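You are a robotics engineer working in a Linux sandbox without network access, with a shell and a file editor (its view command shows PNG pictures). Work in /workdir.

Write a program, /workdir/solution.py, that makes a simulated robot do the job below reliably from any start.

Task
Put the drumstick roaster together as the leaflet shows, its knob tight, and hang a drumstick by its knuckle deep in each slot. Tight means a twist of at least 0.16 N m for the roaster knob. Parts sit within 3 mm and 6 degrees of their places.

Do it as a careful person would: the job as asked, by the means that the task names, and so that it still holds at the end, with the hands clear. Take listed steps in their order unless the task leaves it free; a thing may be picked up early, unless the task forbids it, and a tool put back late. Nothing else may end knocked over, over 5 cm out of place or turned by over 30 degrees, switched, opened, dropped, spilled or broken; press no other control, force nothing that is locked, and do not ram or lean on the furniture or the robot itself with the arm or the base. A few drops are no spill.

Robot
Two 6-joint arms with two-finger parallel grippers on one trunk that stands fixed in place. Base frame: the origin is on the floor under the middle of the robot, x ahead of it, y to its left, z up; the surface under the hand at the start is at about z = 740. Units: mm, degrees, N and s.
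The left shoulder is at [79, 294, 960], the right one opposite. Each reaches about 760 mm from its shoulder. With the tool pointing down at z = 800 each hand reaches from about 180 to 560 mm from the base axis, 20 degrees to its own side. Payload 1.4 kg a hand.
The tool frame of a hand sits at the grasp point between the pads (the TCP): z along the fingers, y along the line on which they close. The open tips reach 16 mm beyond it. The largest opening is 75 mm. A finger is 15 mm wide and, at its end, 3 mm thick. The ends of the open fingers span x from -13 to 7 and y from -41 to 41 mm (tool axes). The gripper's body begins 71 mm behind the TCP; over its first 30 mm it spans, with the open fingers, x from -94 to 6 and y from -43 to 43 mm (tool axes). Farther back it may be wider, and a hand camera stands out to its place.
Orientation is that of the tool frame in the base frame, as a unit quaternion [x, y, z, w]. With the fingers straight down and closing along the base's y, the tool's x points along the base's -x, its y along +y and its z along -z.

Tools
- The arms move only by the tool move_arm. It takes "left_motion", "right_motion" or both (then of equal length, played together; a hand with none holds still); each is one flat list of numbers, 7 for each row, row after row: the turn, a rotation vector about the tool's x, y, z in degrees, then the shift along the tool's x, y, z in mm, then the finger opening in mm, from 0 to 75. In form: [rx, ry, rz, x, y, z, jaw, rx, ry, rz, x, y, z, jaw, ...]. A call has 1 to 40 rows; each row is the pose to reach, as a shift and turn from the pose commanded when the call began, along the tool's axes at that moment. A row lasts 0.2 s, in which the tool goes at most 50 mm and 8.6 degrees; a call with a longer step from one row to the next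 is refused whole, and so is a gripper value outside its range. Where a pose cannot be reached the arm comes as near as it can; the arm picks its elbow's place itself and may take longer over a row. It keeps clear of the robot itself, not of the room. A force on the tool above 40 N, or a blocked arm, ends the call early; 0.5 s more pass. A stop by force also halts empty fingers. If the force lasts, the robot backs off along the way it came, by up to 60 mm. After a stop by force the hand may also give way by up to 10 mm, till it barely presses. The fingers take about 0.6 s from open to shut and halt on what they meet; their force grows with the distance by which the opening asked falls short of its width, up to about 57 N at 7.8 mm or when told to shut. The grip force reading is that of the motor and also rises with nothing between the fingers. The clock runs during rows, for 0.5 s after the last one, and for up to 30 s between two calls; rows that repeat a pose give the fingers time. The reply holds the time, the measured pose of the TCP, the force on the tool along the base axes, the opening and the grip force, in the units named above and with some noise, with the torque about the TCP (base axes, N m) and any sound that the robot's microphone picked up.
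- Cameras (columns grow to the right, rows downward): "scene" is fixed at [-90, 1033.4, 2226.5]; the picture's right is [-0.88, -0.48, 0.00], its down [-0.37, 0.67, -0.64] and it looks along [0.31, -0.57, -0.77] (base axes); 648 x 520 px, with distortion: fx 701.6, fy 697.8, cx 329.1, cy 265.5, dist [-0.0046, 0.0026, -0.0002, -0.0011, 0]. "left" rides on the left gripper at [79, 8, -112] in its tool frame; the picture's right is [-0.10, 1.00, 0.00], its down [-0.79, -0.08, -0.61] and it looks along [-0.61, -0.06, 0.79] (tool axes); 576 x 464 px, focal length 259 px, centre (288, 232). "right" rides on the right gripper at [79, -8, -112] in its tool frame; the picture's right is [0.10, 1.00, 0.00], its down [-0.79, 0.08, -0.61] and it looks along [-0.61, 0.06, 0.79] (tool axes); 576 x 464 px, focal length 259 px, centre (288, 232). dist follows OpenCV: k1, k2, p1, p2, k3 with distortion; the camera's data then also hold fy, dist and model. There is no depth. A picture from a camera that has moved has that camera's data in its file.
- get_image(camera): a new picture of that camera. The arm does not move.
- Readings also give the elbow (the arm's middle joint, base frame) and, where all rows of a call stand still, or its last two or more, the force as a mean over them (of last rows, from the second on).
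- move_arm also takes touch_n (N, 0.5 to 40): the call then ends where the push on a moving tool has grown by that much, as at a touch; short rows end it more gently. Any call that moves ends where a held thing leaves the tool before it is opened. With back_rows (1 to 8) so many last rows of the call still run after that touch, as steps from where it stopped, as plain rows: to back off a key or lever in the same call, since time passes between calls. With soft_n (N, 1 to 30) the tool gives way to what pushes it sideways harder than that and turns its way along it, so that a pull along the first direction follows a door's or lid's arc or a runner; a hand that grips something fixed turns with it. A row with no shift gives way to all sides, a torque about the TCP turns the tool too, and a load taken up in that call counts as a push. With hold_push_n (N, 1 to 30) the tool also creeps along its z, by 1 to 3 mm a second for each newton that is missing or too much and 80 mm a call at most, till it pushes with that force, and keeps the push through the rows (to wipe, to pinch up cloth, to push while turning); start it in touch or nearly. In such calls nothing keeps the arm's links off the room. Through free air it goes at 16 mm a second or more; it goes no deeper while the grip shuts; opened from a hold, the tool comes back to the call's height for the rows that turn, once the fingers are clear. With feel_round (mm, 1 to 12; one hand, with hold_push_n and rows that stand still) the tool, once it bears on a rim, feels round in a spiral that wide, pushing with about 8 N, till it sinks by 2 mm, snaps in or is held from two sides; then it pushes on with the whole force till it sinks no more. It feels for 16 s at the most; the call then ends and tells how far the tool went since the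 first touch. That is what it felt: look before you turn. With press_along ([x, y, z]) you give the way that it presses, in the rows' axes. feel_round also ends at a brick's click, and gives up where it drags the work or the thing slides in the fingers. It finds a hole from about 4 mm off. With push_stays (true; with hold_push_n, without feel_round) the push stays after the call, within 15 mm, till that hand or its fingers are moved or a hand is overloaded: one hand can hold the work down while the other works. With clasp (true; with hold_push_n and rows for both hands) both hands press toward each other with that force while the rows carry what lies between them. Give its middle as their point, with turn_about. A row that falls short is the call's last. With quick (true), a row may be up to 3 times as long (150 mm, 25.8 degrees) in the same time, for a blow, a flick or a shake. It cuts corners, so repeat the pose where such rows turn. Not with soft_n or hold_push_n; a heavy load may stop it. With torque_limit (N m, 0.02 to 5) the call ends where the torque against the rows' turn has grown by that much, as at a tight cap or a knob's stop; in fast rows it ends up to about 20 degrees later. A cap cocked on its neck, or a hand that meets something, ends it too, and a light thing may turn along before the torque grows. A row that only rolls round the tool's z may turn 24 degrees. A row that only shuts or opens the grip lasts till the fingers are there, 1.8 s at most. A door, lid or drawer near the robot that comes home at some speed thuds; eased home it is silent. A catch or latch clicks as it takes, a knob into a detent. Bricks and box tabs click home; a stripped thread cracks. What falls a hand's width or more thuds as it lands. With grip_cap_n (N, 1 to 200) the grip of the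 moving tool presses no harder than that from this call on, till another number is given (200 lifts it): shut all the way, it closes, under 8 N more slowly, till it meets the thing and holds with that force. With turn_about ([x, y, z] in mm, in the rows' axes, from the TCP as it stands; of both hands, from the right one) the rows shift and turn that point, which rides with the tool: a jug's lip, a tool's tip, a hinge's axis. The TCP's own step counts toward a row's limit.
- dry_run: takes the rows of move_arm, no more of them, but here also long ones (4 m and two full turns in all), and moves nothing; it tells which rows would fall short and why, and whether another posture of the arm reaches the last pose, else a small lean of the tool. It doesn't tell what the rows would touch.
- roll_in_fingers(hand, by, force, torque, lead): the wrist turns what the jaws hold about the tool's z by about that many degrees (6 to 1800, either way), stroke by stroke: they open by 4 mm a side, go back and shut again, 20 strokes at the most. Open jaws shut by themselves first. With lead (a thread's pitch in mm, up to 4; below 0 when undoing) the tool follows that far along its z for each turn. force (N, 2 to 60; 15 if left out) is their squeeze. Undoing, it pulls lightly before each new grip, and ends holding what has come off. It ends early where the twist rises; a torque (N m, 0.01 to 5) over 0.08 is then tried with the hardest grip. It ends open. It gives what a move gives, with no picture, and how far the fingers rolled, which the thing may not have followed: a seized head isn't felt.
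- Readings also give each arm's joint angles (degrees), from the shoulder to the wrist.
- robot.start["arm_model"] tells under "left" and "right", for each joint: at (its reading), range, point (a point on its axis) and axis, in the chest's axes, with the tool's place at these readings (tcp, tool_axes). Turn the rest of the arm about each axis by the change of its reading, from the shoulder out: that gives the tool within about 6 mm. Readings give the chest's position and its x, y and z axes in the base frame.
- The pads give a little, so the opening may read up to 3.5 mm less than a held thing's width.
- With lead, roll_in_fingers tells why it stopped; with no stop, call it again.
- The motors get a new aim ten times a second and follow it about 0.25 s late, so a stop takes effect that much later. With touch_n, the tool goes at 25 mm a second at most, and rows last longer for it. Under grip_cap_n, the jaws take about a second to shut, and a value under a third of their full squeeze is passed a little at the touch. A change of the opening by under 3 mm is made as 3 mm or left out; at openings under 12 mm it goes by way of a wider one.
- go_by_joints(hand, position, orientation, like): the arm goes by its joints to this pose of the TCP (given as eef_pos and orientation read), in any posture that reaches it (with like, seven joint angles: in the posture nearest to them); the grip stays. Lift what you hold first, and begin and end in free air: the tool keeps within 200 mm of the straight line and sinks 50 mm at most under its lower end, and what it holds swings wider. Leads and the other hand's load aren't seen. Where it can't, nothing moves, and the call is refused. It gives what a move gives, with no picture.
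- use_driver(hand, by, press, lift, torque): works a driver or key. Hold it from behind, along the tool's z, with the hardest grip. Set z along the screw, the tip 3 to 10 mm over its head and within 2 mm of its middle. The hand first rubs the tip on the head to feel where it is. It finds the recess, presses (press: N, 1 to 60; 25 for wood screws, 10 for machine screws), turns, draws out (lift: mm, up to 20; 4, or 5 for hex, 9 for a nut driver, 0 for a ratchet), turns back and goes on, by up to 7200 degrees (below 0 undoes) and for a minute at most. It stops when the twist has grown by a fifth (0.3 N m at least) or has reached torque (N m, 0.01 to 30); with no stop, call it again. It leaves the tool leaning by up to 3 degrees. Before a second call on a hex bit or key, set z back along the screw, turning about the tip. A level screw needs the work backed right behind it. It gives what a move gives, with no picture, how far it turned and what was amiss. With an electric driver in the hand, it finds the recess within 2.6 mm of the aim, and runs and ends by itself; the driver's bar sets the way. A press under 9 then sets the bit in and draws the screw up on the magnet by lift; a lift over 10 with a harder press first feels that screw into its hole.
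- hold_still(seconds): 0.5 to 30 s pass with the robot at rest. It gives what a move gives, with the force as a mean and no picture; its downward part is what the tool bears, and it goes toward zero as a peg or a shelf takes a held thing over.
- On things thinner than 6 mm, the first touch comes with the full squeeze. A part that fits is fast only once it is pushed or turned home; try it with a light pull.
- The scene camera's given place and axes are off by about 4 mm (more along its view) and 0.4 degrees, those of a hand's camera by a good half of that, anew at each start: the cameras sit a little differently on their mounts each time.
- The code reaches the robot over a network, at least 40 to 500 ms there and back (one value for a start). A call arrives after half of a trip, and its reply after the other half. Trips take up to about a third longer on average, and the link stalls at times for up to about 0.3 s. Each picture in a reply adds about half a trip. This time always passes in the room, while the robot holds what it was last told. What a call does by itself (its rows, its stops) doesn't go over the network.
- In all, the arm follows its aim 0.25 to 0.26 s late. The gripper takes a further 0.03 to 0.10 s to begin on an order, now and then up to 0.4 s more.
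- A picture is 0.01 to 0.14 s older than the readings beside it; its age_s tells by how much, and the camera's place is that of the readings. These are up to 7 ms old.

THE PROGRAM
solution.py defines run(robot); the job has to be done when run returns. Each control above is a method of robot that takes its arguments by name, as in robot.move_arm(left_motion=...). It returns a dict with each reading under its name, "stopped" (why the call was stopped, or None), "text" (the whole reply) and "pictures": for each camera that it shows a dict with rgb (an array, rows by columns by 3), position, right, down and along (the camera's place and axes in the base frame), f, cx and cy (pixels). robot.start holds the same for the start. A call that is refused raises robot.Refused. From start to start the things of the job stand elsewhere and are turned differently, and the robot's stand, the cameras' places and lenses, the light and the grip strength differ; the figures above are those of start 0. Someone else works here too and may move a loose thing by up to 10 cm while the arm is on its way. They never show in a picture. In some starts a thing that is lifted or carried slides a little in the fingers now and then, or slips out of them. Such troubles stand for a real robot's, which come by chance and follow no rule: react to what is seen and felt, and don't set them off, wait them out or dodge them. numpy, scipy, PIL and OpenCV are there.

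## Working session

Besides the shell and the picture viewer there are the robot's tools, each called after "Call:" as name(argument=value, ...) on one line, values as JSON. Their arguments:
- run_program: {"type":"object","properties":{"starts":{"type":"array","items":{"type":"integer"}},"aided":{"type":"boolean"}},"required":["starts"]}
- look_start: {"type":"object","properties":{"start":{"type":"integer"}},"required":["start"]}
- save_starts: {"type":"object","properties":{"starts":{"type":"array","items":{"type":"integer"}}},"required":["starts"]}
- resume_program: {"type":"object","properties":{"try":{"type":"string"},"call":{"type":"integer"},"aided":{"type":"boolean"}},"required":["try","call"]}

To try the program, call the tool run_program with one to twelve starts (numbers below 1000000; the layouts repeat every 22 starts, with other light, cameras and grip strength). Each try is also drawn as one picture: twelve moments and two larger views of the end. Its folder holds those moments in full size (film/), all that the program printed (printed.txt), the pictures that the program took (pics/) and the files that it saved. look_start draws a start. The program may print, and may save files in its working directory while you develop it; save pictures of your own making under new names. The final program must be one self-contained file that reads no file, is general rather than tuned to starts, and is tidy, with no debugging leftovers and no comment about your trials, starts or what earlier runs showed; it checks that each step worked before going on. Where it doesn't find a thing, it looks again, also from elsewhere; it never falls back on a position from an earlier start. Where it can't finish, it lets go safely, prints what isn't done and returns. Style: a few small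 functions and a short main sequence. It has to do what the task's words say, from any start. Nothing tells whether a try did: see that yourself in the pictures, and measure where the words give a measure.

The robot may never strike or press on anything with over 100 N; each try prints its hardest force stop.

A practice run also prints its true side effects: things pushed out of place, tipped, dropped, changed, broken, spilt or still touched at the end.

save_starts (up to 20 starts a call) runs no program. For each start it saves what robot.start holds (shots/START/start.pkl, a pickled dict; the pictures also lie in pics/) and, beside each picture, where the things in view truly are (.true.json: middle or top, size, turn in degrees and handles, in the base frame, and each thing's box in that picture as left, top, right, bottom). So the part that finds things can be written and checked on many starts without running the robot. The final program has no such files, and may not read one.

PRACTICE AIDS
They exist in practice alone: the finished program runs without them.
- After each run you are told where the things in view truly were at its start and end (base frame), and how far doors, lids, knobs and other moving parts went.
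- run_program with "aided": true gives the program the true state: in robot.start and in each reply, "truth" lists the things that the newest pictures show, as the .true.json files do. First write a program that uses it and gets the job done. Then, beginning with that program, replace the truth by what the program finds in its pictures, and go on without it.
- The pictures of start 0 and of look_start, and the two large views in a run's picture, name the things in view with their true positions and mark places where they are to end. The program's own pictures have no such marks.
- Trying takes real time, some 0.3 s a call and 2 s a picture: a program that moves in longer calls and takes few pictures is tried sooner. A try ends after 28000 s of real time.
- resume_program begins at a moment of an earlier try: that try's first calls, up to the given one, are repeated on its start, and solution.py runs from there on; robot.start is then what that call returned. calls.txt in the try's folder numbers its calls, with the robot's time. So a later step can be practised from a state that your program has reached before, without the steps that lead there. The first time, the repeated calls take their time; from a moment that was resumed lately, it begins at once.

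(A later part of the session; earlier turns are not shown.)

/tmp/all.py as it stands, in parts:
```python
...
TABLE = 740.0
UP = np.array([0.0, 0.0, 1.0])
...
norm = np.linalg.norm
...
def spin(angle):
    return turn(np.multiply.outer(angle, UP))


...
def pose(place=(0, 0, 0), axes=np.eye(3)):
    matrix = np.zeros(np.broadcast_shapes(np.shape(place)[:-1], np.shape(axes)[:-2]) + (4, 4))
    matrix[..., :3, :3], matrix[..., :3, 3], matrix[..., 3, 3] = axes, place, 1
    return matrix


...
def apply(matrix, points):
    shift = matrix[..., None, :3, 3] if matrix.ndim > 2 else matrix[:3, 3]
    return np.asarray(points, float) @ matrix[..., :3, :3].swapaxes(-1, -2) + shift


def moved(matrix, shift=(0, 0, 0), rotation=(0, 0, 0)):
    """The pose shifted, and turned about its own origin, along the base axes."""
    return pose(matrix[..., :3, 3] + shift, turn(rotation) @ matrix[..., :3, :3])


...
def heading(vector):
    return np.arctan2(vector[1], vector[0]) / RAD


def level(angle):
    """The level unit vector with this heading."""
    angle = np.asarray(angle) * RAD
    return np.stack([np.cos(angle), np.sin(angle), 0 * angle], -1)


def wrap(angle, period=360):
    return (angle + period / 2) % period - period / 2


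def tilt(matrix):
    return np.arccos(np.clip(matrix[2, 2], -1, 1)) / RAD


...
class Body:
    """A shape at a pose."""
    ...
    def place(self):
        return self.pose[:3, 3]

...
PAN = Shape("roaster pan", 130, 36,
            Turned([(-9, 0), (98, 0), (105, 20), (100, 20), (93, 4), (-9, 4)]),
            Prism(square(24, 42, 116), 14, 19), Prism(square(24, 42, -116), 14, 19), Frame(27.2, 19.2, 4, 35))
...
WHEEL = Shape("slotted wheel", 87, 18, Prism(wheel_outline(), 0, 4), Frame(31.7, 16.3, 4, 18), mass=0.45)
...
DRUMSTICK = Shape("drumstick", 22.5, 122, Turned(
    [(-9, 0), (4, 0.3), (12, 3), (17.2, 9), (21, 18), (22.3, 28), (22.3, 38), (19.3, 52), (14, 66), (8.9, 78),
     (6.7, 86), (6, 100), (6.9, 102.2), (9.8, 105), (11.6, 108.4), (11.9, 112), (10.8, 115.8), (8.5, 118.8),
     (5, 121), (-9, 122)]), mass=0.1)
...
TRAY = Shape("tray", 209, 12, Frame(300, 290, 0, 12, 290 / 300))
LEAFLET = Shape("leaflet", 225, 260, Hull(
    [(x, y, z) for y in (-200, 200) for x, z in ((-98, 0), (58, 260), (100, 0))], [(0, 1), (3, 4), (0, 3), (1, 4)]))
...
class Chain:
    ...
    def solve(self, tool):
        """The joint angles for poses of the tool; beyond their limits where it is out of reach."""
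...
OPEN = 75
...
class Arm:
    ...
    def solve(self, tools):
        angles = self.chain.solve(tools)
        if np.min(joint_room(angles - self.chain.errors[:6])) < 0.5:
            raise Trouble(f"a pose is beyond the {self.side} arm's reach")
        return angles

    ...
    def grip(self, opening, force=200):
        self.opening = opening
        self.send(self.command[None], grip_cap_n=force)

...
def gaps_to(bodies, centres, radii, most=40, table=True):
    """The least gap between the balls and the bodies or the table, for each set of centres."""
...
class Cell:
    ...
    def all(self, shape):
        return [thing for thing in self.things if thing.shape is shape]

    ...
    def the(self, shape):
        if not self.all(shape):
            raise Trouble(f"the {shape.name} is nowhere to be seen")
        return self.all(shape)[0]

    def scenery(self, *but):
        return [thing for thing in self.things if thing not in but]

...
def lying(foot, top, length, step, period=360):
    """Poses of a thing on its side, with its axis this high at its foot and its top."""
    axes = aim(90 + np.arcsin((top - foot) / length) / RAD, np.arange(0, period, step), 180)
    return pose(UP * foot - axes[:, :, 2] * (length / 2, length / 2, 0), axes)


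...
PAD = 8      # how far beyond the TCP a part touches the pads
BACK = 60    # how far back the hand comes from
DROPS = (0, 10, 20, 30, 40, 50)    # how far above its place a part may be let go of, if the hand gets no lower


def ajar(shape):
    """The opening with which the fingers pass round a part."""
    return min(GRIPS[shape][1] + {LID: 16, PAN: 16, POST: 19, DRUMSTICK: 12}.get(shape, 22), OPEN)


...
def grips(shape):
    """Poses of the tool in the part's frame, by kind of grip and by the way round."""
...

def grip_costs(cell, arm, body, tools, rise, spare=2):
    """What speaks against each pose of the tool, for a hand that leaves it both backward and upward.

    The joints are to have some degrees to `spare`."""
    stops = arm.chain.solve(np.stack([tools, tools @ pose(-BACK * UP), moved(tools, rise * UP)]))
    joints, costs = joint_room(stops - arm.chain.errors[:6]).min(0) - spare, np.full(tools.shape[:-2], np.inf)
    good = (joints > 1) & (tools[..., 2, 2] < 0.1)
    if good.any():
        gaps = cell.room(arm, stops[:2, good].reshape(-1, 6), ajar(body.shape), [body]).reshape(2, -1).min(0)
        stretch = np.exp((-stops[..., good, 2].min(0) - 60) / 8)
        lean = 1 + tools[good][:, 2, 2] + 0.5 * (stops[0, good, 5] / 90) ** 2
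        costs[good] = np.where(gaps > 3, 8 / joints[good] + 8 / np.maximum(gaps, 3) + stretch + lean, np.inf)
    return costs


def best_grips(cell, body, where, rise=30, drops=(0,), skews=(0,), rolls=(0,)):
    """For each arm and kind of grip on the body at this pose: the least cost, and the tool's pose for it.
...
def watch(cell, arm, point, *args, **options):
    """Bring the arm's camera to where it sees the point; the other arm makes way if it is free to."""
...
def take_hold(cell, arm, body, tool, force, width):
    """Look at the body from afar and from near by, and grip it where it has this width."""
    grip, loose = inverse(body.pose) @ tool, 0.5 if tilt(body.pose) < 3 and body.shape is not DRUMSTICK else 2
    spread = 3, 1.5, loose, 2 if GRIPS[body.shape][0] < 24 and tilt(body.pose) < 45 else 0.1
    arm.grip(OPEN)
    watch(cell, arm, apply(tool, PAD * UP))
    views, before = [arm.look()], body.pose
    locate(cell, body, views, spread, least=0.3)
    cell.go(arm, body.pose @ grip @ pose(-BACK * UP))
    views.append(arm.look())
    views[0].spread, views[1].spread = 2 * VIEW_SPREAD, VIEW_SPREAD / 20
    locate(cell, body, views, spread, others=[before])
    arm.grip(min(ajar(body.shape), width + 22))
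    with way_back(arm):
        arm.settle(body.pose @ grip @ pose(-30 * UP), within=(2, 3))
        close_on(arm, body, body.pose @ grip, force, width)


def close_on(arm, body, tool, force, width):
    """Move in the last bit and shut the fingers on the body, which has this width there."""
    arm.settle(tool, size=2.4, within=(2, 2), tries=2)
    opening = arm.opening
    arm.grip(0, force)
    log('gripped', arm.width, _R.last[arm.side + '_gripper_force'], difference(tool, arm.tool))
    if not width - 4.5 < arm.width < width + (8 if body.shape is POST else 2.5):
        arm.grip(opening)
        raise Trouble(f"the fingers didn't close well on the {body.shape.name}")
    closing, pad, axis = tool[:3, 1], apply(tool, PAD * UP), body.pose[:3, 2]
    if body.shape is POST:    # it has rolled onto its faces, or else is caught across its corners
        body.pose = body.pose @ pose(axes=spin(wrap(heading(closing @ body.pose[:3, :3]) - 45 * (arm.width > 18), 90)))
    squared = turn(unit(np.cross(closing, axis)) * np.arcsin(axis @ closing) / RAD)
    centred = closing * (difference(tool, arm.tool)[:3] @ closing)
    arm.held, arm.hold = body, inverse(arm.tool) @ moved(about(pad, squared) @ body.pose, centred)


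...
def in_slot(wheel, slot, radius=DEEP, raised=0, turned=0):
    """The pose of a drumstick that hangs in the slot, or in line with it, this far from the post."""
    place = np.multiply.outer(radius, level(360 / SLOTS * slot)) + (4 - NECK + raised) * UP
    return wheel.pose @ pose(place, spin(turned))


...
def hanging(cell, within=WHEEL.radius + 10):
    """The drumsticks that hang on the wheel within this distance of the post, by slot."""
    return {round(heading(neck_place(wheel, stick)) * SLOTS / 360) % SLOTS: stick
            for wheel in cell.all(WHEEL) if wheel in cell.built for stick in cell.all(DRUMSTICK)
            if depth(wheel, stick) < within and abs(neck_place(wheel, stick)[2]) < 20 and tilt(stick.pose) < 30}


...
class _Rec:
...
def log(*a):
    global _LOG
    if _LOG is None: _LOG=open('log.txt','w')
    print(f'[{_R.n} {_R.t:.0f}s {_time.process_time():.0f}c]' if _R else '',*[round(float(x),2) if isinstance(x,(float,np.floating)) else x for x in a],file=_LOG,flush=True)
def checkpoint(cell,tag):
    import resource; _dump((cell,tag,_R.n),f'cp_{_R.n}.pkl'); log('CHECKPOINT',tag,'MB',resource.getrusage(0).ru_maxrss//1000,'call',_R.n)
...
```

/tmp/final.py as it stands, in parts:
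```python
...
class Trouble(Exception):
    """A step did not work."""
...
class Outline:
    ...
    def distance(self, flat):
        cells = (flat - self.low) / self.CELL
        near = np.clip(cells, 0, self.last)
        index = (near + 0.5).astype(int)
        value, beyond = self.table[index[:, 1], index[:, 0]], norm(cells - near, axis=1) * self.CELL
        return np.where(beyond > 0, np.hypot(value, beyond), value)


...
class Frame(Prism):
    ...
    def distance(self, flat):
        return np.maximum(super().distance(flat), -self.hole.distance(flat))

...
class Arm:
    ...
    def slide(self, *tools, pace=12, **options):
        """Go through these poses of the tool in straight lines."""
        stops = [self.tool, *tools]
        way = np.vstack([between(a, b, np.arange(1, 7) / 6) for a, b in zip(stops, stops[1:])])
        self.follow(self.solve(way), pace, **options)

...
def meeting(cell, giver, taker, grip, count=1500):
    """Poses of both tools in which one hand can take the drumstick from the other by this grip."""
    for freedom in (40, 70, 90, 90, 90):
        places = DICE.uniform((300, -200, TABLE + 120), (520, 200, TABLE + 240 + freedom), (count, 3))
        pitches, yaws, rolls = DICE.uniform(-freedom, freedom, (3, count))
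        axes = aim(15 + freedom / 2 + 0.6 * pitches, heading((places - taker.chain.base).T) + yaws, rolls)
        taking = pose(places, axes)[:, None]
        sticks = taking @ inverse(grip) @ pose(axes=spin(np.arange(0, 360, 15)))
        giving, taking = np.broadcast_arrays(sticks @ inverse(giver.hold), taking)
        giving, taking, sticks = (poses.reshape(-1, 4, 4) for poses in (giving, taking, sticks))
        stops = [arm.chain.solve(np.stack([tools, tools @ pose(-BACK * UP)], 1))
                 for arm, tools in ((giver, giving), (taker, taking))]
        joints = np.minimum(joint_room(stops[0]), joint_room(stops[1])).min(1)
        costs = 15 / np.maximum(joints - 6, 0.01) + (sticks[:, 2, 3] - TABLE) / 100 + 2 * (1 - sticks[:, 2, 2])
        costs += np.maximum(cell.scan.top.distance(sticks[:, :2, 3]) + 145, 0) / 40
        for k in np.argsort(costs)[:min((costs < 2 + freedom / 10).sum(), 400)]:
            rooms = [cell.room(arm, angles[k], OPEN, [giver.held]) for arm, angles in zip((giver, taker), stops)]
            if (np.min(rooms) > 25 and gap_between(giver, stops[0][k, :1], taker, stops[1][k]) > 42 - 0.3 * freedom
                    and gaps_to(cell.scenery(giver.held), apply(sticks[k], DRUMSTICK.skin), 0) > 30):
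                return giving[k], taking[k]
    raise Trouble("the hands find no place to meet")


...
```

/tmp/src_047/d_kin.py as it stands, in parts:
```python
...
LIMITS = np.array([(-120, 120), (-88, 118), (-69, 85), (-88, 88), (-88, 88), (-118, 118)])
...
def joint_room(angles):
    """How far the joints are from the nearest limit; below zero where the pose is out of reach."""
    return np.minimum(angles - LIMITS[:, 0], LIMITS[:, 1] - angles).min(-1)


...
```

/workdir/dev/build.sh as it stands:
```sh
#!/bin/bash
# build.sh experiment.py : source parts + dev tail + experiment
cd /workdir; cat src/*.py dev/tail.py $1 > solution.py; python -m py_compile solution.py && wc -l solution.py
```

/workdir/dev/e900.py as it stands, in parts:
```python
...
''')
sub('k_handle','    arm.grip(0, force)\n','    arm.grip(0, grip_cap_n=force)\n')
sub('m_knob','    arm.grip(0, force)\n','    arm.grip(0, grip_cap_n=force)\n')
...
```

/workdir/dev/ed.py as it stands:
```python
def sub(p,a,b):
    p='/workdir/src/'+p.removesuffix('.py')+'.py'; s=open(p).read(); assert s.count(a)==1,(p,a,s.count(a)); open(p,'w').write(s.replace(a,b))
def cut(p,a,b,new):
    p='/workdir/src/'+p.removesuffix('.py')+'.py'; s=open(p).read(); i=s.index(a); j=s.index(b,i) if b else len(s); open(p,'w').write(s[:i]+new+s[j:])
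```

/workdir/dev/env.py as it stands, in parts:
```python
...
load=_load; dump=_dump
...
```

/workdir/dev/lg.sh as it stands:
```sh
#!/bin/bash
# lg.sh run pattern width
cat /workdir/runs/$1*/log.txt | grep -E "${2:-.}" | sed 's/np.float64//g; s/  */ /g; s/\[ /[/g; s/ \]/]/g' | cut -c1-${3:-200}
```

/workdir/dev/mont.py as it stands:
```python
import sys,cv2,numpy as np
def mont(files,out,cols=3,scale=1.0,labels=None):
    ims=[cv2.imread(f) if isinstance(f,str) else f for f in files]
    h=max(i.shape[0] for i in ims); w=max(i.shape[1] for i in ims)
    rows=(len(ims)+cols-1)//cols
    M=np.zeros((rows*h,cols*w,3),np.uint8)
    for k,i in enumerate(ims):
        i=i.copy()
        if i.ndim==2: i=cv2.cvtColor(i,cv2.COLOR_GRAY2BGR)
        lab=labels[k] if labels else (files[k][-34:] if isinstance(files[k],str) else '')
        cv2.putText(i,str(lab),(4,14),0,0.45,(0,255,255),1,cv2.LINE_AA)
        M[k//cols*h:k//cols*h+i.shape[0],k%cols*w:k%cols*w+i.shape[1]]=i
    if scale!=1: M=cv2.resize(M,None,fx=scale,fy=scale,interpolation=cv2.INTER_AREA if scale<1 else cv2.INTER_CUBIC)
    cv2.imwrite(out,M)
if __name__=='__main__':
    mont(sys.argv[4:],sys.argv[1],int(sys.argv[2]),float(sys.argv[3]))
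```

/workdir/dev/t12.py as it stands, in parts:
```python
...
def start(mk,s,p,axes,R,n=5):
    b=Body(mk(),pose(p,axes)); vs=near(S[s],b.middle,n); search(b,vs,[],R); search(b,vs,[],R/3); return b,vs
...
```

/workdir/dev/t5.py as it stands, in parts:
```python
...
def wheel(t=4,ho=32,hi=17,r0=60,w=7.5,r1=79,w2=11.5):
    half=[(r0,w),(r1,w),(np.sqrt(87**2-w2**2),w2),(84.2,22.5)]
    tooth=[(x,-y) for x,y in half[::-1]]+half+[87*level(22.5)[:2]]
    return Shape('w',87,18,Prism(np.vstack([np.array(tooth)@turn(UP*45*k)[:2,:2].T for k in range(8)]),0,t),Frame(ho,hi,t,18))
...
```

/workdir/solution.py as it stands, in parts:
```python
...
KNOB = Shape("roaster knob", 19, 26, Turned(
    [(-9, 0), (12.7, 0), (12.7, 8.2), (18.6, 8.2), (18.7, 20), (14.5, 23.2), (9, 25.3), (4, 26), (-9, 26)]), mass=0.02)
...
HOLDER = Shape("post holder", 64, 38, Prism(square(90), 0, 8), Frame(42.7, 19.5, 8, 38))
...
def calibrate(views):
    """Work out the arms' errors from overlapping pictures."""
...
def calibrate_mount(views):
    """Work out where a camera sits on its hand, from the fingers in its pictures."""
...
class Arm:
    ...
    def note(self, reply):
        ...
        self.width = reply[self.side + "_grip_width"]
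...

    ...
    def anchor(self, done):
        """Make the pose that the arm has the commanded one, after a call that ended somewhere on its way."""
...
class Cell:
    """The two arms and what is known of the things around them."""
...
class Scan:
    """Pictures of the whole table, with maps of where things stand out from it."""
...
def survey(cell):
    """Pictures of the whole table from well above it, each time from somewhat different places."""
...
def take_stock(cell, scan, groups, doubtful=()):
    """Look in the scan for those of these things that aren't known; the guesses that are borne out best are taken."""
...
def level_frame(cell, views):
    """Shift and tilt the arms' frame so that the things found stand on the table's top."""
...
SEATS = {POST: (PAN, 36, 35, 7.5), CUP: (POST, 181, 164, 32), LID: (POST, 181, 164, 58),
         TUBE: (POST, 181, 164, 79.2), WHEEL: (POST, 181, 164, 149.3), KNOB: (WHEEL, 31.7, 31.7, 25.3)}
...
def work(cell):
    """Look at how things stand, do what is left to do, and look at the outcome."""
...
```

View /workdir/viz/a.png

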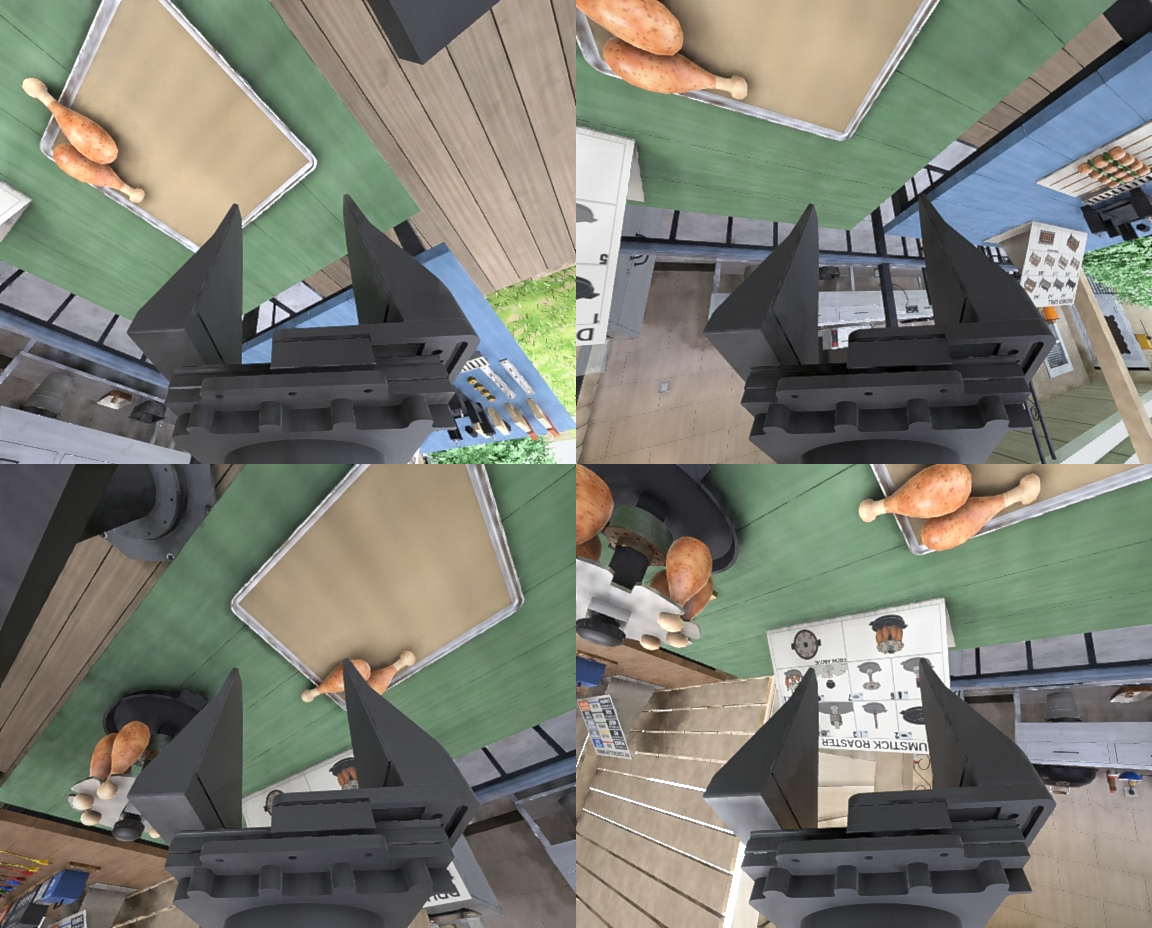

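```bash
cd /workdir/dev; cat > e901.py <<'EOF'
from ed import *
sub('j_grip','''BACK = 60    # how far back the hand comes from
''','''BACK = 60    # how far back the hand comes from
SNUG = 47    # the opening with which the fingers just slide down a drumstick's meat
''')
sub('j_grip','''def grip_costs(cell, arm, body, tools, rise, spare=2):''','''def crowding(cell, arm, body, stops):
    """What speaks against each series of stops for want of room.

    If nothing else will do for a drumstick, the fingers are wedged in between it and its neighbours."""
    def room(opening, but):
        return cell.room(arm, stops.reshape(-1, 6), opening, but).reshape(len(stops), -1).min(0)

    gaps, extra = room(ajar(body.shape), [body]), 0
    if gaps.max() <= 3 and body.shape is DRUMSTICK:
        gaps, extra = np.minimum(room(SNUG, [body]) + 11, room(SNUG, cell.all(DRUMSTICK) + cell.all(TRAY))), 8
    return np.where(gaps > 3, extra + 8 / np.maximum(gaps, 3), np.inf)


def grip_costs(cell, arm, body, tools, rise, spare=2):''')
sub('j_grip','''        gaps = cell.room(arm, stops[:2, good].reshape(-1, 6), ajar(body.shape), [body]).reshape(2, -1).min(0)
''','')
sub('j_grip','''np.where(gaps > 3, 8 / joints[good] + 8 / np.maximum(gaps, 3) + stretch + lean, np.inf)''','''8 / joints[good] + crowding(cell, arm, body, stops[:2, good]) + stretch + lean''')
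sub('k_handle','''    arm.grip(OPEN)
    watch(cell, arm, apply(tool, PAD * UP))
''','''    opening = min(ajar(body.shape), width + 22)
    if body.shape is DRUMSTICK and cell.room(arm, arm.solve(tool)[None], opening, [body]) < 2.9:
        opening = SNUG
    arm.grip(OPEN)
    watch(cell, arm, apply(tool, PAD * UP))
''')
sub('k_handle','''    arm.grip(min(ajar(body.shape), width + 22))
''','''    arm.grip(opening)
    log('opening', opening)
''')
EOF
python e901.py; grep CHECKPOINT ../runs/047_start110/log.txt | cut -c1-60 | sed -n '9,12p'; cat x3.py
cat > t71.py <<'EOF'
from env import *
import re
run='/workdir/runs/047_start110/'
n=[l.split()[-1] for l in open(run+'log.txt') if 'CHECKPOINT tight' in l][0]
cell,tag,_=load(run+f'cp_{n}.pkl')
tray=cell.the(TRAY); base=cell.scenery(*cell.all(DRUMSTICK)); s0=cell.all(DRUMSTICK)[0]
print('tray',tray.place,heading(tray.pose[:,0]),'stick',s0.place,tilt(s0.pose))
rng=np.random.default_rng(0)
def stick(fat,h):
    p=pose(axes=spin(h))@lying(23.3,14,122,360)[0]
    p=moved(p,np.r_[fat-apply(p,33*UP)[:2],TABLE]); return Body(DRUMSTICK,p)
res=[]
for t in range(40):
    c=tray.place[:2]+rng.uniform(-110,110,2); h=rng.uniform(0,360)
    a=stick(c,h); h2=h+rng.choice([0,180])+rng.uniform(-25,25); side=level(h+90)[:2]; ax=level(h)[:2]*rng.uniform(-25,25)
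    for d in np.arange(20,70,0.5):
        b=stick(c+ax+side*d,h2)
        if gaps_to([a],apply(b.pose,DRUMSTICK.skin),0,table=False)>rng.uniform(0,1): break
    cell.things=base+[a,b]; t0=time.time()
    cs=[best_grips(cell,s,s.pose)[0].min() for s in (a,b)]
    cell.things=base+[a]; ca=best_grips(cell,a,a.pose)[0].min(); cell.things=base+[b]; cb=best_grips(cell,b,b.pose)[0].min()
    res.append(cs+[ca,cb])
res=np.array(res); m=res[:,:2].min(1)
print('free',(m<8).sum(),'wedge',((m>=8)&(m<99)).sum(),'none',(m>99).sum(),'| alone: wedge',((res[:,2:]>=8)&(res[:,2:]<99)).sum(),'none',(res[:,2:]>99).sum())
print(res[(res>99).any(1)])
EOF
python t71.py; SRC=/tmp/src_047 python t71.py | sed -n 2p
```

```text
[281 544s 154c] CHECKPOINT start of work MB 626 call 281
[301 608s 156c] CHECKPOINT drawn MB 626 call 301
[382 901s 160c] CHECKPOINT tight MB 626 call 382
[425 993s 165c] CHECKPOINT hung MB 626 call 425
CP='/workdir/runs/037_start65/cp_830.pkl'
def run(robot):
    cell=_begin(robot,CP)
    for _ in range(5):
        try:
            work(cell); break
        except Exception as trouble:
            log('TROUBLE', trouble, [(f.name, f.lineno) for f in _tb.extract_tb(trouble.__traceback__)][2:]); checkpoint(cell, 'trouble')
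    log('END')
tray [545.4  348.26 734.98] 95.76529189216237 stick [651.79 227.6  770.89] 98.47597425037617
free 0 wedge 35 none 5 | alone: wedge 2 none 12
[[  inf   inf   inf   inf]
 [10.04   inf  2.11  3.52]
 [  inf   inf   inf   inf]
 [11.17   inf  3.52   inf]
 [  inf   inf   inf   inf]
 [10.42   inf  2.52  4.63]
 [  inf   inf   inf   inf]
 [10.22   inf  2.34 11.21]
 [ 9.87   inf  1.81   inf]
 [  inf   inf  3.37   inf]
 [11.62   inf 11.62   inf]]
free 0 wedge 0 none 40 | alone: wedge 0 none 14
```

```bash
cd /workdir/dev; cat > t72.py <<'EOF'
exec(open('t71.py').read().split('res=[]')[0])
print([ (b.shape.name,b.place.round()) for b in base if b.shape in (LEAFLET,PAN)], LIMITS.tolist())
arm=cell.left; bad=0
for t in range(70):
    c=tray.place[:2]+rng.uniform(-125,125,2); h=rng.uniform(0,360); a=stick(c,h); cell.things=base+[a]
    if best_grips(cell,a,a.pose)[0].min()<99: continue
    bad+=1
    tools=a.pose@grips(DRUMSTICK); stops=arm.chain.solve(np.stack([tools, tools @ pose(-BACK * UP), moved(tools, 30 * UP)]))
    j=joint_room(stops - arm.chain.errors[:6]).min(0); down=tools[...,2,2]<-0.85; good=(j>3)&(tools[...,2,2]<0.1)
    k=np.unravel_index(np.where(down,j,-999).argmax(),j.shape)
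    g=cell.room(arm,stops[0][good],47,[a]).max() if good.any() else None
    print(c.round(),'R',norm(c-arm.chain.base[:2]).round(),'rel',wrap(h-heading(c-arm.chain.base[:2])).round(),'best joint room (down)',j[k].round(1),stops[0][k].round(),'n good',good.sum(),'gap',g and round(g,1))
print(bad)
EOF
python t72.py; sed -n '/def solve/,/^def \|^class /p' ../src/d_kin.py | head -40
```

```text
tray [545.4  348.26 734.98] 95.76529189216237 stick [651.79 227.6  770.89] 98.47597425037617
[('roaster pan', array([ 409., -135.,  742.])), ('leaflet', array([804., -93., 742.]))] [[-120, 120], [-88, 118], [-69, 85], [-88, 88], [-88, 88], [-118, 118]]
[654. 427.] R 608.0 rel -11.0 best joint room (down) -7.1 [ 11.  88. -76.  91.   2.  10.] n good 4 gap -14.4
[666. 395.] R 613.0 rel -135.0 best joint room (down) -7.1 [ 15.  88. -76.  90. -15. -36.] n good 41 gap 0.3
[652. 465.] R 615.0 rel -10.0 best joint room (down) -7.1 [ 14.  88. -76.  91.   2.   9.] n good 2 gap -19.8
[636. 469.] R 601.0 rel -32.0 best joint room (down) 17.7 [ 10.  74. -49.  38.  12.  35.] n good 48 gap 1.5
[660. 316.] R 600.0 rel -163.0 best joint room (down) -7.1 [  3.  87. -76.  89.  -3. -15.] n good 0 gap None
5
    def solve(self, tool):
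        """The joint angles for poses of the tool; beyond their limits where it is out of reach."""
        tool = inverse(self.frame) @ tool
        axes = tool[..., :3, :3] @ TOOL_AXES.T
        wrist = tool[..., :3, 3] - axes @ LINKS[5] - self.base
        swing = np.arctan2(wrist[..., 1], wrist[..., 0])
        rest = turn(-swing[..., None] / RAD * UP) @ axes
        pitch = np.arctan2(-rest[..., 2, 0], rest[..., 0, 0])
        out = np.hypot(wrist[..., 0], wrist[..., 1]) - LINKS[0, 0] - LINKS[3, 0] * np.cos(pitch)
        up = wrist[..., 2] + LINKS[3, 0] * np.sin(pitch)
        upper, fore = norm(LINKS[1:3], axis=1)
        cosine = (out ** 2 + up ** 2 - upper ** 2 - fore ** 2) / (2 * upper * fore)
        fold = np.arccos(np.clip(cosine, -1, 1))
        shoulder = np.arctan2(out, up) - np.arctan2(fore * np.sin(fold), upper + fore * np.cos(fold))
        elbow = fold - np.arctan2(LINKS[2, 0], LINKS[2, 2])
        return np.stack([swing, shoulder, elbow, pitch - shoulder - elbow, np.arcsin(np.clip(rest[..., 1, 0], -1, 1)),
                         np.arctan2(-rest[..., 1, 2], rest[..., 1, 1])], -1) / RAD

    def slopes(self, angles, point):
        """How a point on the tool shifts, and the tool turns, with each joint."""
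        _, points, axes = self.forward(angles)
        return np.hstack([np.cross(axes, point - points) * RAD, axes]).T

    def error_terms(self, angles, load):
        """What each joint's zero, give and play get multiplied by, with `load` kg in the hand."""
        tool, points, axes = self.forward(angles)
        centres = [points[1:3].mean(0), points[2:4].mean(0), points[4], apply(tool, (-44, 0, -131))]
        centres, masses = np.array(centres + [apply(tool, (-40, 0, -80)), tool[:3, 3]]), np.r_[LINK_MASSES, load]
        carried = np.triu(np.ones((6, 6)), -1) * masses
        moments = carried @ centres - carried.sum(1)[:, None] * points
        torques = (np.cross(moments, -UP) * axes).sum(1) * 9.81e-3
        return np.array([np.ones(6), torques, np.tanh(torques / 0.05)])

    def bend(self, angles, load):
        """By how much the true joint angles exceed the read ones."""
        return (self.errors[:18].reshape(3, 6) * self.error_terms(angles, load)).sum(0)

    def camera(self, tool):
        return tool @ self.mount @ pose(self.errors[18:21], turn(self.errors[21:]))
```

```bash
cd /workdir; grep hold_still runs/048_start1029/calls.txt | tr '\n' ';' | cut -c1-700; echo; sed -n '/^class Chain/,/def forward/p' src/d_kin.py; sed -n '/^def read_pose/,/^$/p' src/*.py
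```

```text
1 1.6 s hold_still;2 3.1 s hold_still;497 1091.6 s hold_still;501 1097.8 s hold_still;596 1305.1 s hold_still;600 1311.3 s hold_still;725 1602.8 s hold_still;726 1604.3 s hold_still;763 1699.0 s hold_still;764 1700.5 s hold_still;801 1780.2 s hold_still;802 1781.8 s hold_still;839 1859.8 s hold_still;840 1861.3 s hold_still;877 1944.1 s hold_still;878 1945.6 s hold_still;915 2031.4 s hold_still;916 2033.0 s hold_still;953 2110.1 s hold_still;954 2111.6 s hold_still;991 2198.7 s hold_still;993 2201.2 s hold_still;

class Chain:
    """An arm's joints: where its readings put the tool, and where the tool truly is."""

    def __init__(self, start, side):
        chest = pose(start["chest position"], np.array(start["chest axes"]).T)
        first, second = apply(chest, start["arm_model"][side]["point"][:2])
        self.base = np.r_[first[:2], second[2]]
        self.mount = inverse(read_pose(start, side)) @ picture_pose(start["pictures"][side])
        self.errors, self.spreads = ARM_ERRORS.T.copy()
        self.expected, self.frame = self.errors.copy(), np.eye(4)

    def forward(self, angles):
def read_pose(reply, side):
    return pose(reply[side + "_eef_pos"], Rotation.from_quat(reply[side + "_orientation"]).as_matrix())
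```

Call:
save_starts(starts=[1029])

```text
shots/1029: start.pkl, pics/000_scene.true.json, pics/000_right.true.json, pics/000_left.true.json
```

```bash
cd /workdir; cat > dev/x7.py <<'EOF'
def run(robot):
    global _R
    _R=_Rec(robot); now=robot.start
    _R.start=_pk.load(open('/workdir/shots/1029/start.pkl','rb'))
    cell=Cell(_R)
    for arm in cell.arms:
        arm.note(now); arm.opening=round(arm.width); arm.anchor(False)
    views = survey(cell)
    for arm in cell.arms:
        calibrate_mount([view for view in views if view.chain is arm.chain])
    calibrate(views)
    for groups in ([[PAN]], [[PAN],[TRAY],[LEAFLET],[HOLDER]]):
        take_stock(cell, Scan(views), groups); level_frame(cell, views)
    cell.scan, cell.built = Scan(views), cell.all(PAN)
    log('FOUND', *[f"{b.shape.name[-4:]} {b.support:.2f} {b.place}" for b in cell.things])
    for shape,(below,_,_,home) in SEATS.items():
        b=Body(shape, cell.the(below).pose @ pose((19.5 if shape is KNOB else home)*UP)); cell.things.append(b); cell.built.append(b)
    cell.tight=True
    for _ in range(5):
        try:
            work(cell); break
        except Exception as trouble:
            log('TROUBLE', trouble, [(f.name, f.lineno) for f in _tb.extract_tb(trouble.__traceback__)][2:]); checkpoint(cell, 'trouble')
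            print('trouble', trouble)
    log('END')
EOF
cp solution.py /tmp/final_048.py; dev/build.sh dev/x7.py
```

```text
2328 solution.py
```

Call:
resume_program(try="048_start1029", call=726, aided=true)

```text
start 1029: the program ran to its end; ended at 2050 s after 199 calls; force stops 0; side effects: none; picture: runs/050_start1029/film.png
truly, at the start (base frame, mm): roaster pan middle [458.0, 16.0, 758.0], turned -84.0 degrees; roaster post middle [557.0, -434.0, 830.0], turned -118.0 degrees; smoke cup middle [365.0, -171.0, 756.0], turned 92.0 degrees; smoke cup lid middle [338.0, -314.0, 750.0], turned -47.0 degrees; spacer tube middle [257.0, -297.0, 775.0], turned -88.0 degrees; slotted wheel middle [500.0, -230.0, 761.0], turned -90.0 degrees; chicken drumstick middle [347.0, 406.0, 762.0], turned 159.0 degrees; chicken drumstick middle [414.0, 408.0, 762.0], turned -18.0 degrees; chicken drumstick middle [481.0, 409.0, 762.0], turned 155.0 degrees; chicken drumstick middle [548.0, 410.0, 762.0], turned -18.0 degrees; chicken drumstick middle [350.0, 264.0, 762.0], turned 160.0 degrees; chicken drumstick middle [417.0, 266.0, 762.0], turned -24.0 degrees; chicken drumstick middle [484.0, 267.0, 762.0], turned 163.0 degrees; chicken drumstick middle [551.0, 268.0, 762.0], turned -22.0 degrees; roaster knob middle [331.0, -435.0, 753.0], turned -86.0 degrees; post holder middle [490.0, -403.0, 759.0], turned -59.0 degrees
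truly, at the end (base frame, mm): roaster pan middle [388.0, -90.0, 758.0], turned -81.0 degrees; smoke cup middle [390.0, -90.0, 796.0], turned 167.0 degrees; smoke cup lid middle [389.0, -91.0, 816.0], turned 46.0 degrees; slotted wheel middle [389.0, -90.0, 906.0], turned -77.0 degrees; chicken drumstick middle [324.0, -105.0, 855.0], turned -126.0 degrees; chicken drumstick middle [453.0, -75.0, 855.0], turned -115.0 degrees; chicken drumstick middle [424.0, -34.0, 855.0], turned -105.0 degrees; chicken drumstick middle [445.0, -125.0, 855.0], turned 25.0 degrees; chicken drumstick middle [332.0, -56.0, 855.0], turned -166.0 degrees; chicken drumstick middle [352.0, -146.0, 855.0], turned -73.0 degrees; chicken drumstick middle [375.0, -25.0, 855.0], turned -63.0 degrees; chicken drumstick middle [402.0, -155.0, 855.0], turned -104.0 degrees; roaster knob middle [389.0, -90.0, 929.0], turned -5.0 degrees; post holder middle [490.0, -403.0, 759.0], turned -59.0 degrees; sheet pan middle [449.0, 337.0, 746.0], turned -89.0 degrees; wheel rest middle [500.0, -230.0, 746.0], turned -90.0 degrees
```

```bash
cd /workdir/dev; ./lg.sh 050 "PLAN|opening|gripped|HUNG|TROUBLE|NOW|STOP" 170
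```

```text
[76 1763s 116c] NOW pan 0.44 tray 0.58 flet 0.66 lder 0.76 tick 0.59 tick 0.64 tick 0.75 tick 0.64 tick 0.54 tick 0.69 tick 0.63 tick 0.60 7 1:66.1 2:66.6 3:68.1 5:66.9 6
[76 1763s 135c] PLAN drumstick left 12.47 tool z [0.2 0.18 -0.96] at [511.81 204.67 761.33] None
[82 1806s 135c] opening 47
[87 1816s 135c] gripped 40.9 15.0 [-1.44 -0.19 -0.48 0.21 0.47 0.04]
[101 1852s 143c] gripped 21.7 21.5 [-1.28 -1.04 3.51 -0.04 0.18 0.03]
[122 1901s 151c] HUNG 0 65.42 [0.33 -1.14 -2. -0.12 0.38 0.]
[122 1901s 151c] PLAN drumstick left 3.47 tool z [0.17 -0.01 -0.98] at [559.2 264.94 761.29] None
[128 1912s 152c] opening 56
[133 1922s 152c] gripped 41.6 15.7 [0.73 -1.07 0.76 -0.1 -0.12 -0.13]
[145 1948s 153c] gripped 22.0 21.1 [0.85 0.9 1.2 0.11 -0.1 0.02]
[163 1984s 156c] HUNG 4 65.5 [-0.61 0.44 -1.51 -0.19 -0.31 0.]
[199 2050s 166c] NOW pan 0.44 tray 0.58 flet 0.67 lder 0.77 tick 0.58 tick 0.66 tick 0.69 tick 0.69 tick 0.66 tick 0.56 tick 0.61 tick 0.65 7 1:66.2 2:65.9 3:67.1 5:67.6 
```

```bash
cd /workdir/dev; cat > t73.py <<'EOF'
from env import *
run='/workdir/runs/047_start110/'
ns=[l.split()[-1] for l in open(run+'log.txt') if 'CHECKPOINT hung' in l or 'CHECKPOINT tight' in l]
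rng=np.random.default_rng(0)
for n in (ns[0],ns[3],ns[6]):
    cell,tag,_=load(run+f'cp_{n}.pkl'); pan=cell.the(PAN); wheel=cell.the(WHEEL); hung=hanging(cell)
    base=[b for b in cell.things if b.shape is not DRUMSTICK or b in hung.values()]
    out=[]
    while len(out)<14:
        slot=rng.choice(list(set(range(8))-set(hung))); a=heading(in_slot(wheel,slot)[:3,3]-wheel.place)+rng.uniform(-30,30)
        fat=pan.place+level(a)*rng.uniform(45,72); h=rng.uniform(0,360)
        p=pose(axes=spin(h))@lying(21,rng.choice([12,30]),122,360)[0]
        p=moved(p,np.r_[fat[:2]-apply(p,33*UP)[:2],pan.place[2]+4]); s=Body(DRUMSTICK,p)
        if gaps_to(base,apply(p,DRUMSTICK.skin),0,table=False)<-2: continue
        cell.things=base+[s]; out.append((norm((fat-pan.place)[:2]).round(),best_grips(cell,s,p)[0].min().round(1)))
    print(len(hung),[(int(a),float(b)) for a,b in out])
EOF
python t73.py; cd ../runs; grep -h "STOP.*left the tool" -B3 04[27]*/log.txt | grep -v "true:\|SOUND" | cut -c1-90 | sed 's/  */ /g' | head -40
```

```text
0 [(46, inf), (67, inf), (65, inf), (53, inf), (63, inf), (72, inf), (64, inf), (59, inf), (70, inf), (61, 11.0), (51, inf), (47, inf), (58, inf), (59, inf)]
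3 [(64, inf), (70, inf), (71, inf), (69, inf), (67, inf), (57, inf), (62, inf), (65, inf), (68, 11.2), (61, inf), (53, inf), (71, inf), (68, inf), (45, inf)]
6 [(52, inf), (68, inf), (52, inf), (54, inf), (70, inf), (56, inf), (50, inf), (72, inf), (71, inf), (50, inf), (47, inf), (58, inf), (64, inf), (48, inf)]
[276 560s 158c] locate roaster pan 0.71 [-0.98 0.25 0.87 0.06 0.05 -0.55]
[282 572s 158c] gripped 6.8 52.3 [ 0.7 0.03 0.21 0.39 -0.31 1.26]
[283 576s 158c] STOP stopped in row 19 (right hand): the held thing left the tool; the com
--
[241 495s 151c] locate roaster pan 0.55 [ 2.09 -3.37 0.8 0.04 -0.14 -0.59]
[247 506s 151c] gripped 6.5 50.2 [ 0.76 1.5 1.97 0.02 -0.55 1.01]
[248 510s 151c] STOP stopped in row 17 (right hand): the held thing left the tool; the com
--
[75 167s 170c] locate smoke cup 0.46 [-0.21 0.02 0.68 -0.11 0.11 0. ]
[82 180s 170c] gripped 54.3 50.7 [-0.46 -0.34 -0.71 -0.07 -0.13 0.15]
[83 183s 170c] STOP stopped in row 9 (right hand): the held thing left the tool; the comma
--
[110 257s 113c] locate smoke cup lid 0.73 [-0.71 -1.15 1.49 -0.06 -0.02 -0. ]
[116 269s 113c] gripped 31.8 55.3 [ 0.39 0.65 0.5 0.08 -0.04 0.06]
[117 271s 113c] STOP stopped in row 7 (right hand): the held thing left the tool; the comm
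--
[233 454s 131c] locate roaster pan 0.66 [-0.33 0.62 0.94 0.32 -0.06 0.05]
[239 465s 131c] gripped 6.7 57.1 [ 1.15 1.03 1.76 0.01 -0.58 1.48]
[240 470s 132c] STOP stopped in row 21 (right hand): the held thing left the tool; the com
--
[502 1194s 180c] gripped 41.7 17.0 [-0.82 0.93 -1.53 0.19 0.22 0.26]
[503 1196s 180c] HANG slot 4 lean 30.0
[504 1197s 181c] meeting 40 1.79 29.91 [391.12 -47.6 935.53] [-29. 28. 47. -53. -44. 2
[505 1202s 181c] STOP stopped in row 14 (left hand): the held thing left the tool; the com
```

```bash
cd /workdir/dev; cat > t74.py <<'EOF'
from env import *
import re
D=[]
for run in sorted(glob.glob('/workdir/runs/04[27]_*/')):
    L=open(run+'log.txt').read(); n=[l.split()[-1] for l in L.split('\n') if 'CHECKPOINT tight' in l][0]
    cell,_,_=load(run+f'cp_{n}.pkl'); p=cell.the(PAN).place
    for m in re.finditer(r'meeting (\d+) ([\d.]+) [\d.]+ \[([^\]]*)\]',L): q=np.array(m[3].split(),float); D.append((norm((q-p)[:2]),*q,float(m[2]),int(m[1])))
D=np.array(D); print(np.percentile(D,[0,10,50,90,100],axis=0).round(1))
run='/workdir/runs/047_start110/'
ns=[l.split()[-1] for l in open(run+'log.txt') if 'CHECKPOINT hung' in l or 'CHECKPOINT tight' in l]
rng=np.random.default_rng(0)
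cell,tag,_=load(run+f'cp_{ns[4]}.pkl'); pan=cell.the(PAN); hung=hanging(cell)
base=[b for b in cell.things if b.shape is not DRUMSTICK or b in hung.values()]
for R in (128,140,160,185):
    out=[]
    while len(out)<16:
        fat=pan.place+level(rng.uniform(0,180))*R; h=rng.uniform(0,360)
        p=pose(axes=spin(h))@lying(23,rng.choice([12,12,36]),122,360)[0]
        p=moved(p,np.r_[fat[:2]-apply(p,33*UP)[:2],TABLE]); s=Body(DRUMSTICK,p)
        if gaps_to(base,apply(p,DRUMSTICK.skin),0,table=False)<-1: continue
        cell.things=base+[s]; out.append(best_grips(cell,s,p)[0].min())
    out=np.array(out); print(R,'free',(out<8).sum(),'wedge',((out>=8)&(out<99)).sum(),'none',(out>99).sum())
EOF
python t74.py
```

```text
[[ 100.3  363.  -147.2  868.6    1.1   40. ]
 [ 144.2  391.4  -36.3  898.8    1.6   40. ]
 [ 220.8  458.3   44.1  941.4    2.2   40. ]
 [ 305.2  511.1  137.1  977.6    3.    40. ]
 [ 406.1  519.   192.  1037.5    5.7   70. ]]
128 free 9 wedge 0 none 7
140 free 9 wedge 3 none 4
160 free 13 wedge 2 none 1
185 free 14 wedge 1 none 1
```

```bash
cd /workdir/dev; python - <<'EOF'
from ed import *
sub('n_hang','''        costs += np.maximum(cell.scan.top.distance(sticks[:, :2, 3]) + 145, 0) / 40
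''','''        costs += np.maximum(cell.scan.top.distance(sticks[:, :2, 3]) + 145, 0) / 40
        costs += np.maximum(230 - norm(sticks[:, :2, 3] - cell.the(PAN).place[:2], axis=1), 0) / 50
''')
sub('n_hang','''    """Poses of both tools in which one hand can take the drumstick from the other by this grip."""''','''    """Poses of both tools in which one hand can take the drumstick from the other by this grip, over open table."""''')
EOF
cat > x8.py <<'EOF'
_hand_over=hand_over; _drops=[0]; _rng=np.random.default_rng()
def hand_over(cell,giver,taker,grip):
    loose=[s for s in cell.all(DRUMSTICK) if s is not giver.held and s not in hanging(cell).values()]
    if _drops[0]<4 and loose and _rng.uniform()<0.5:
        _drops[0]+=1; stick=giver.held
        near=min(loose,key=lambda s:norm(s.middle-stick.middle)+_rng.uniform(0,80))
        shift=(apply(near.pose,33*UP)-apply(stick.pose,33*UP))*(1,1,0)+level(_rng.uniform(0,360))*_rng.uniform(20,50)
        giver.slide(moved(giver.tool,25*UP),moved(giver.tool,shift+25*UP,_rng.uniform(-20,20)*UP),pace=15)
        giver.grip(OPEN); giver.held=None; giver.load=0; cell.things=cell.scenery(stick)
        raise Trouble('test drop')
    _hand_over(cell,giver,taker,grip)
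def checkpoint(cell,tag,_c=checkpoint):
    if tag in('start of work','tight'): _c(cell,tag)
def run(robot, _run=run):
    global _R
    _R=_Rec(robot); _run(_R); log('END')
EOF
rm -rf /tmp/src_051; cp -r ../src /tmp/src_051; python final.py /tmp/final.py | head -6; ./build.sh dev/x8.py
```

```text
undefined []
unused names ['run']
unused attrs set()
unused in edges {'eye'}
unused in edges {'eye'}
2190 lines; >120: 0 max 120 functions 215
2320 solution.py
```

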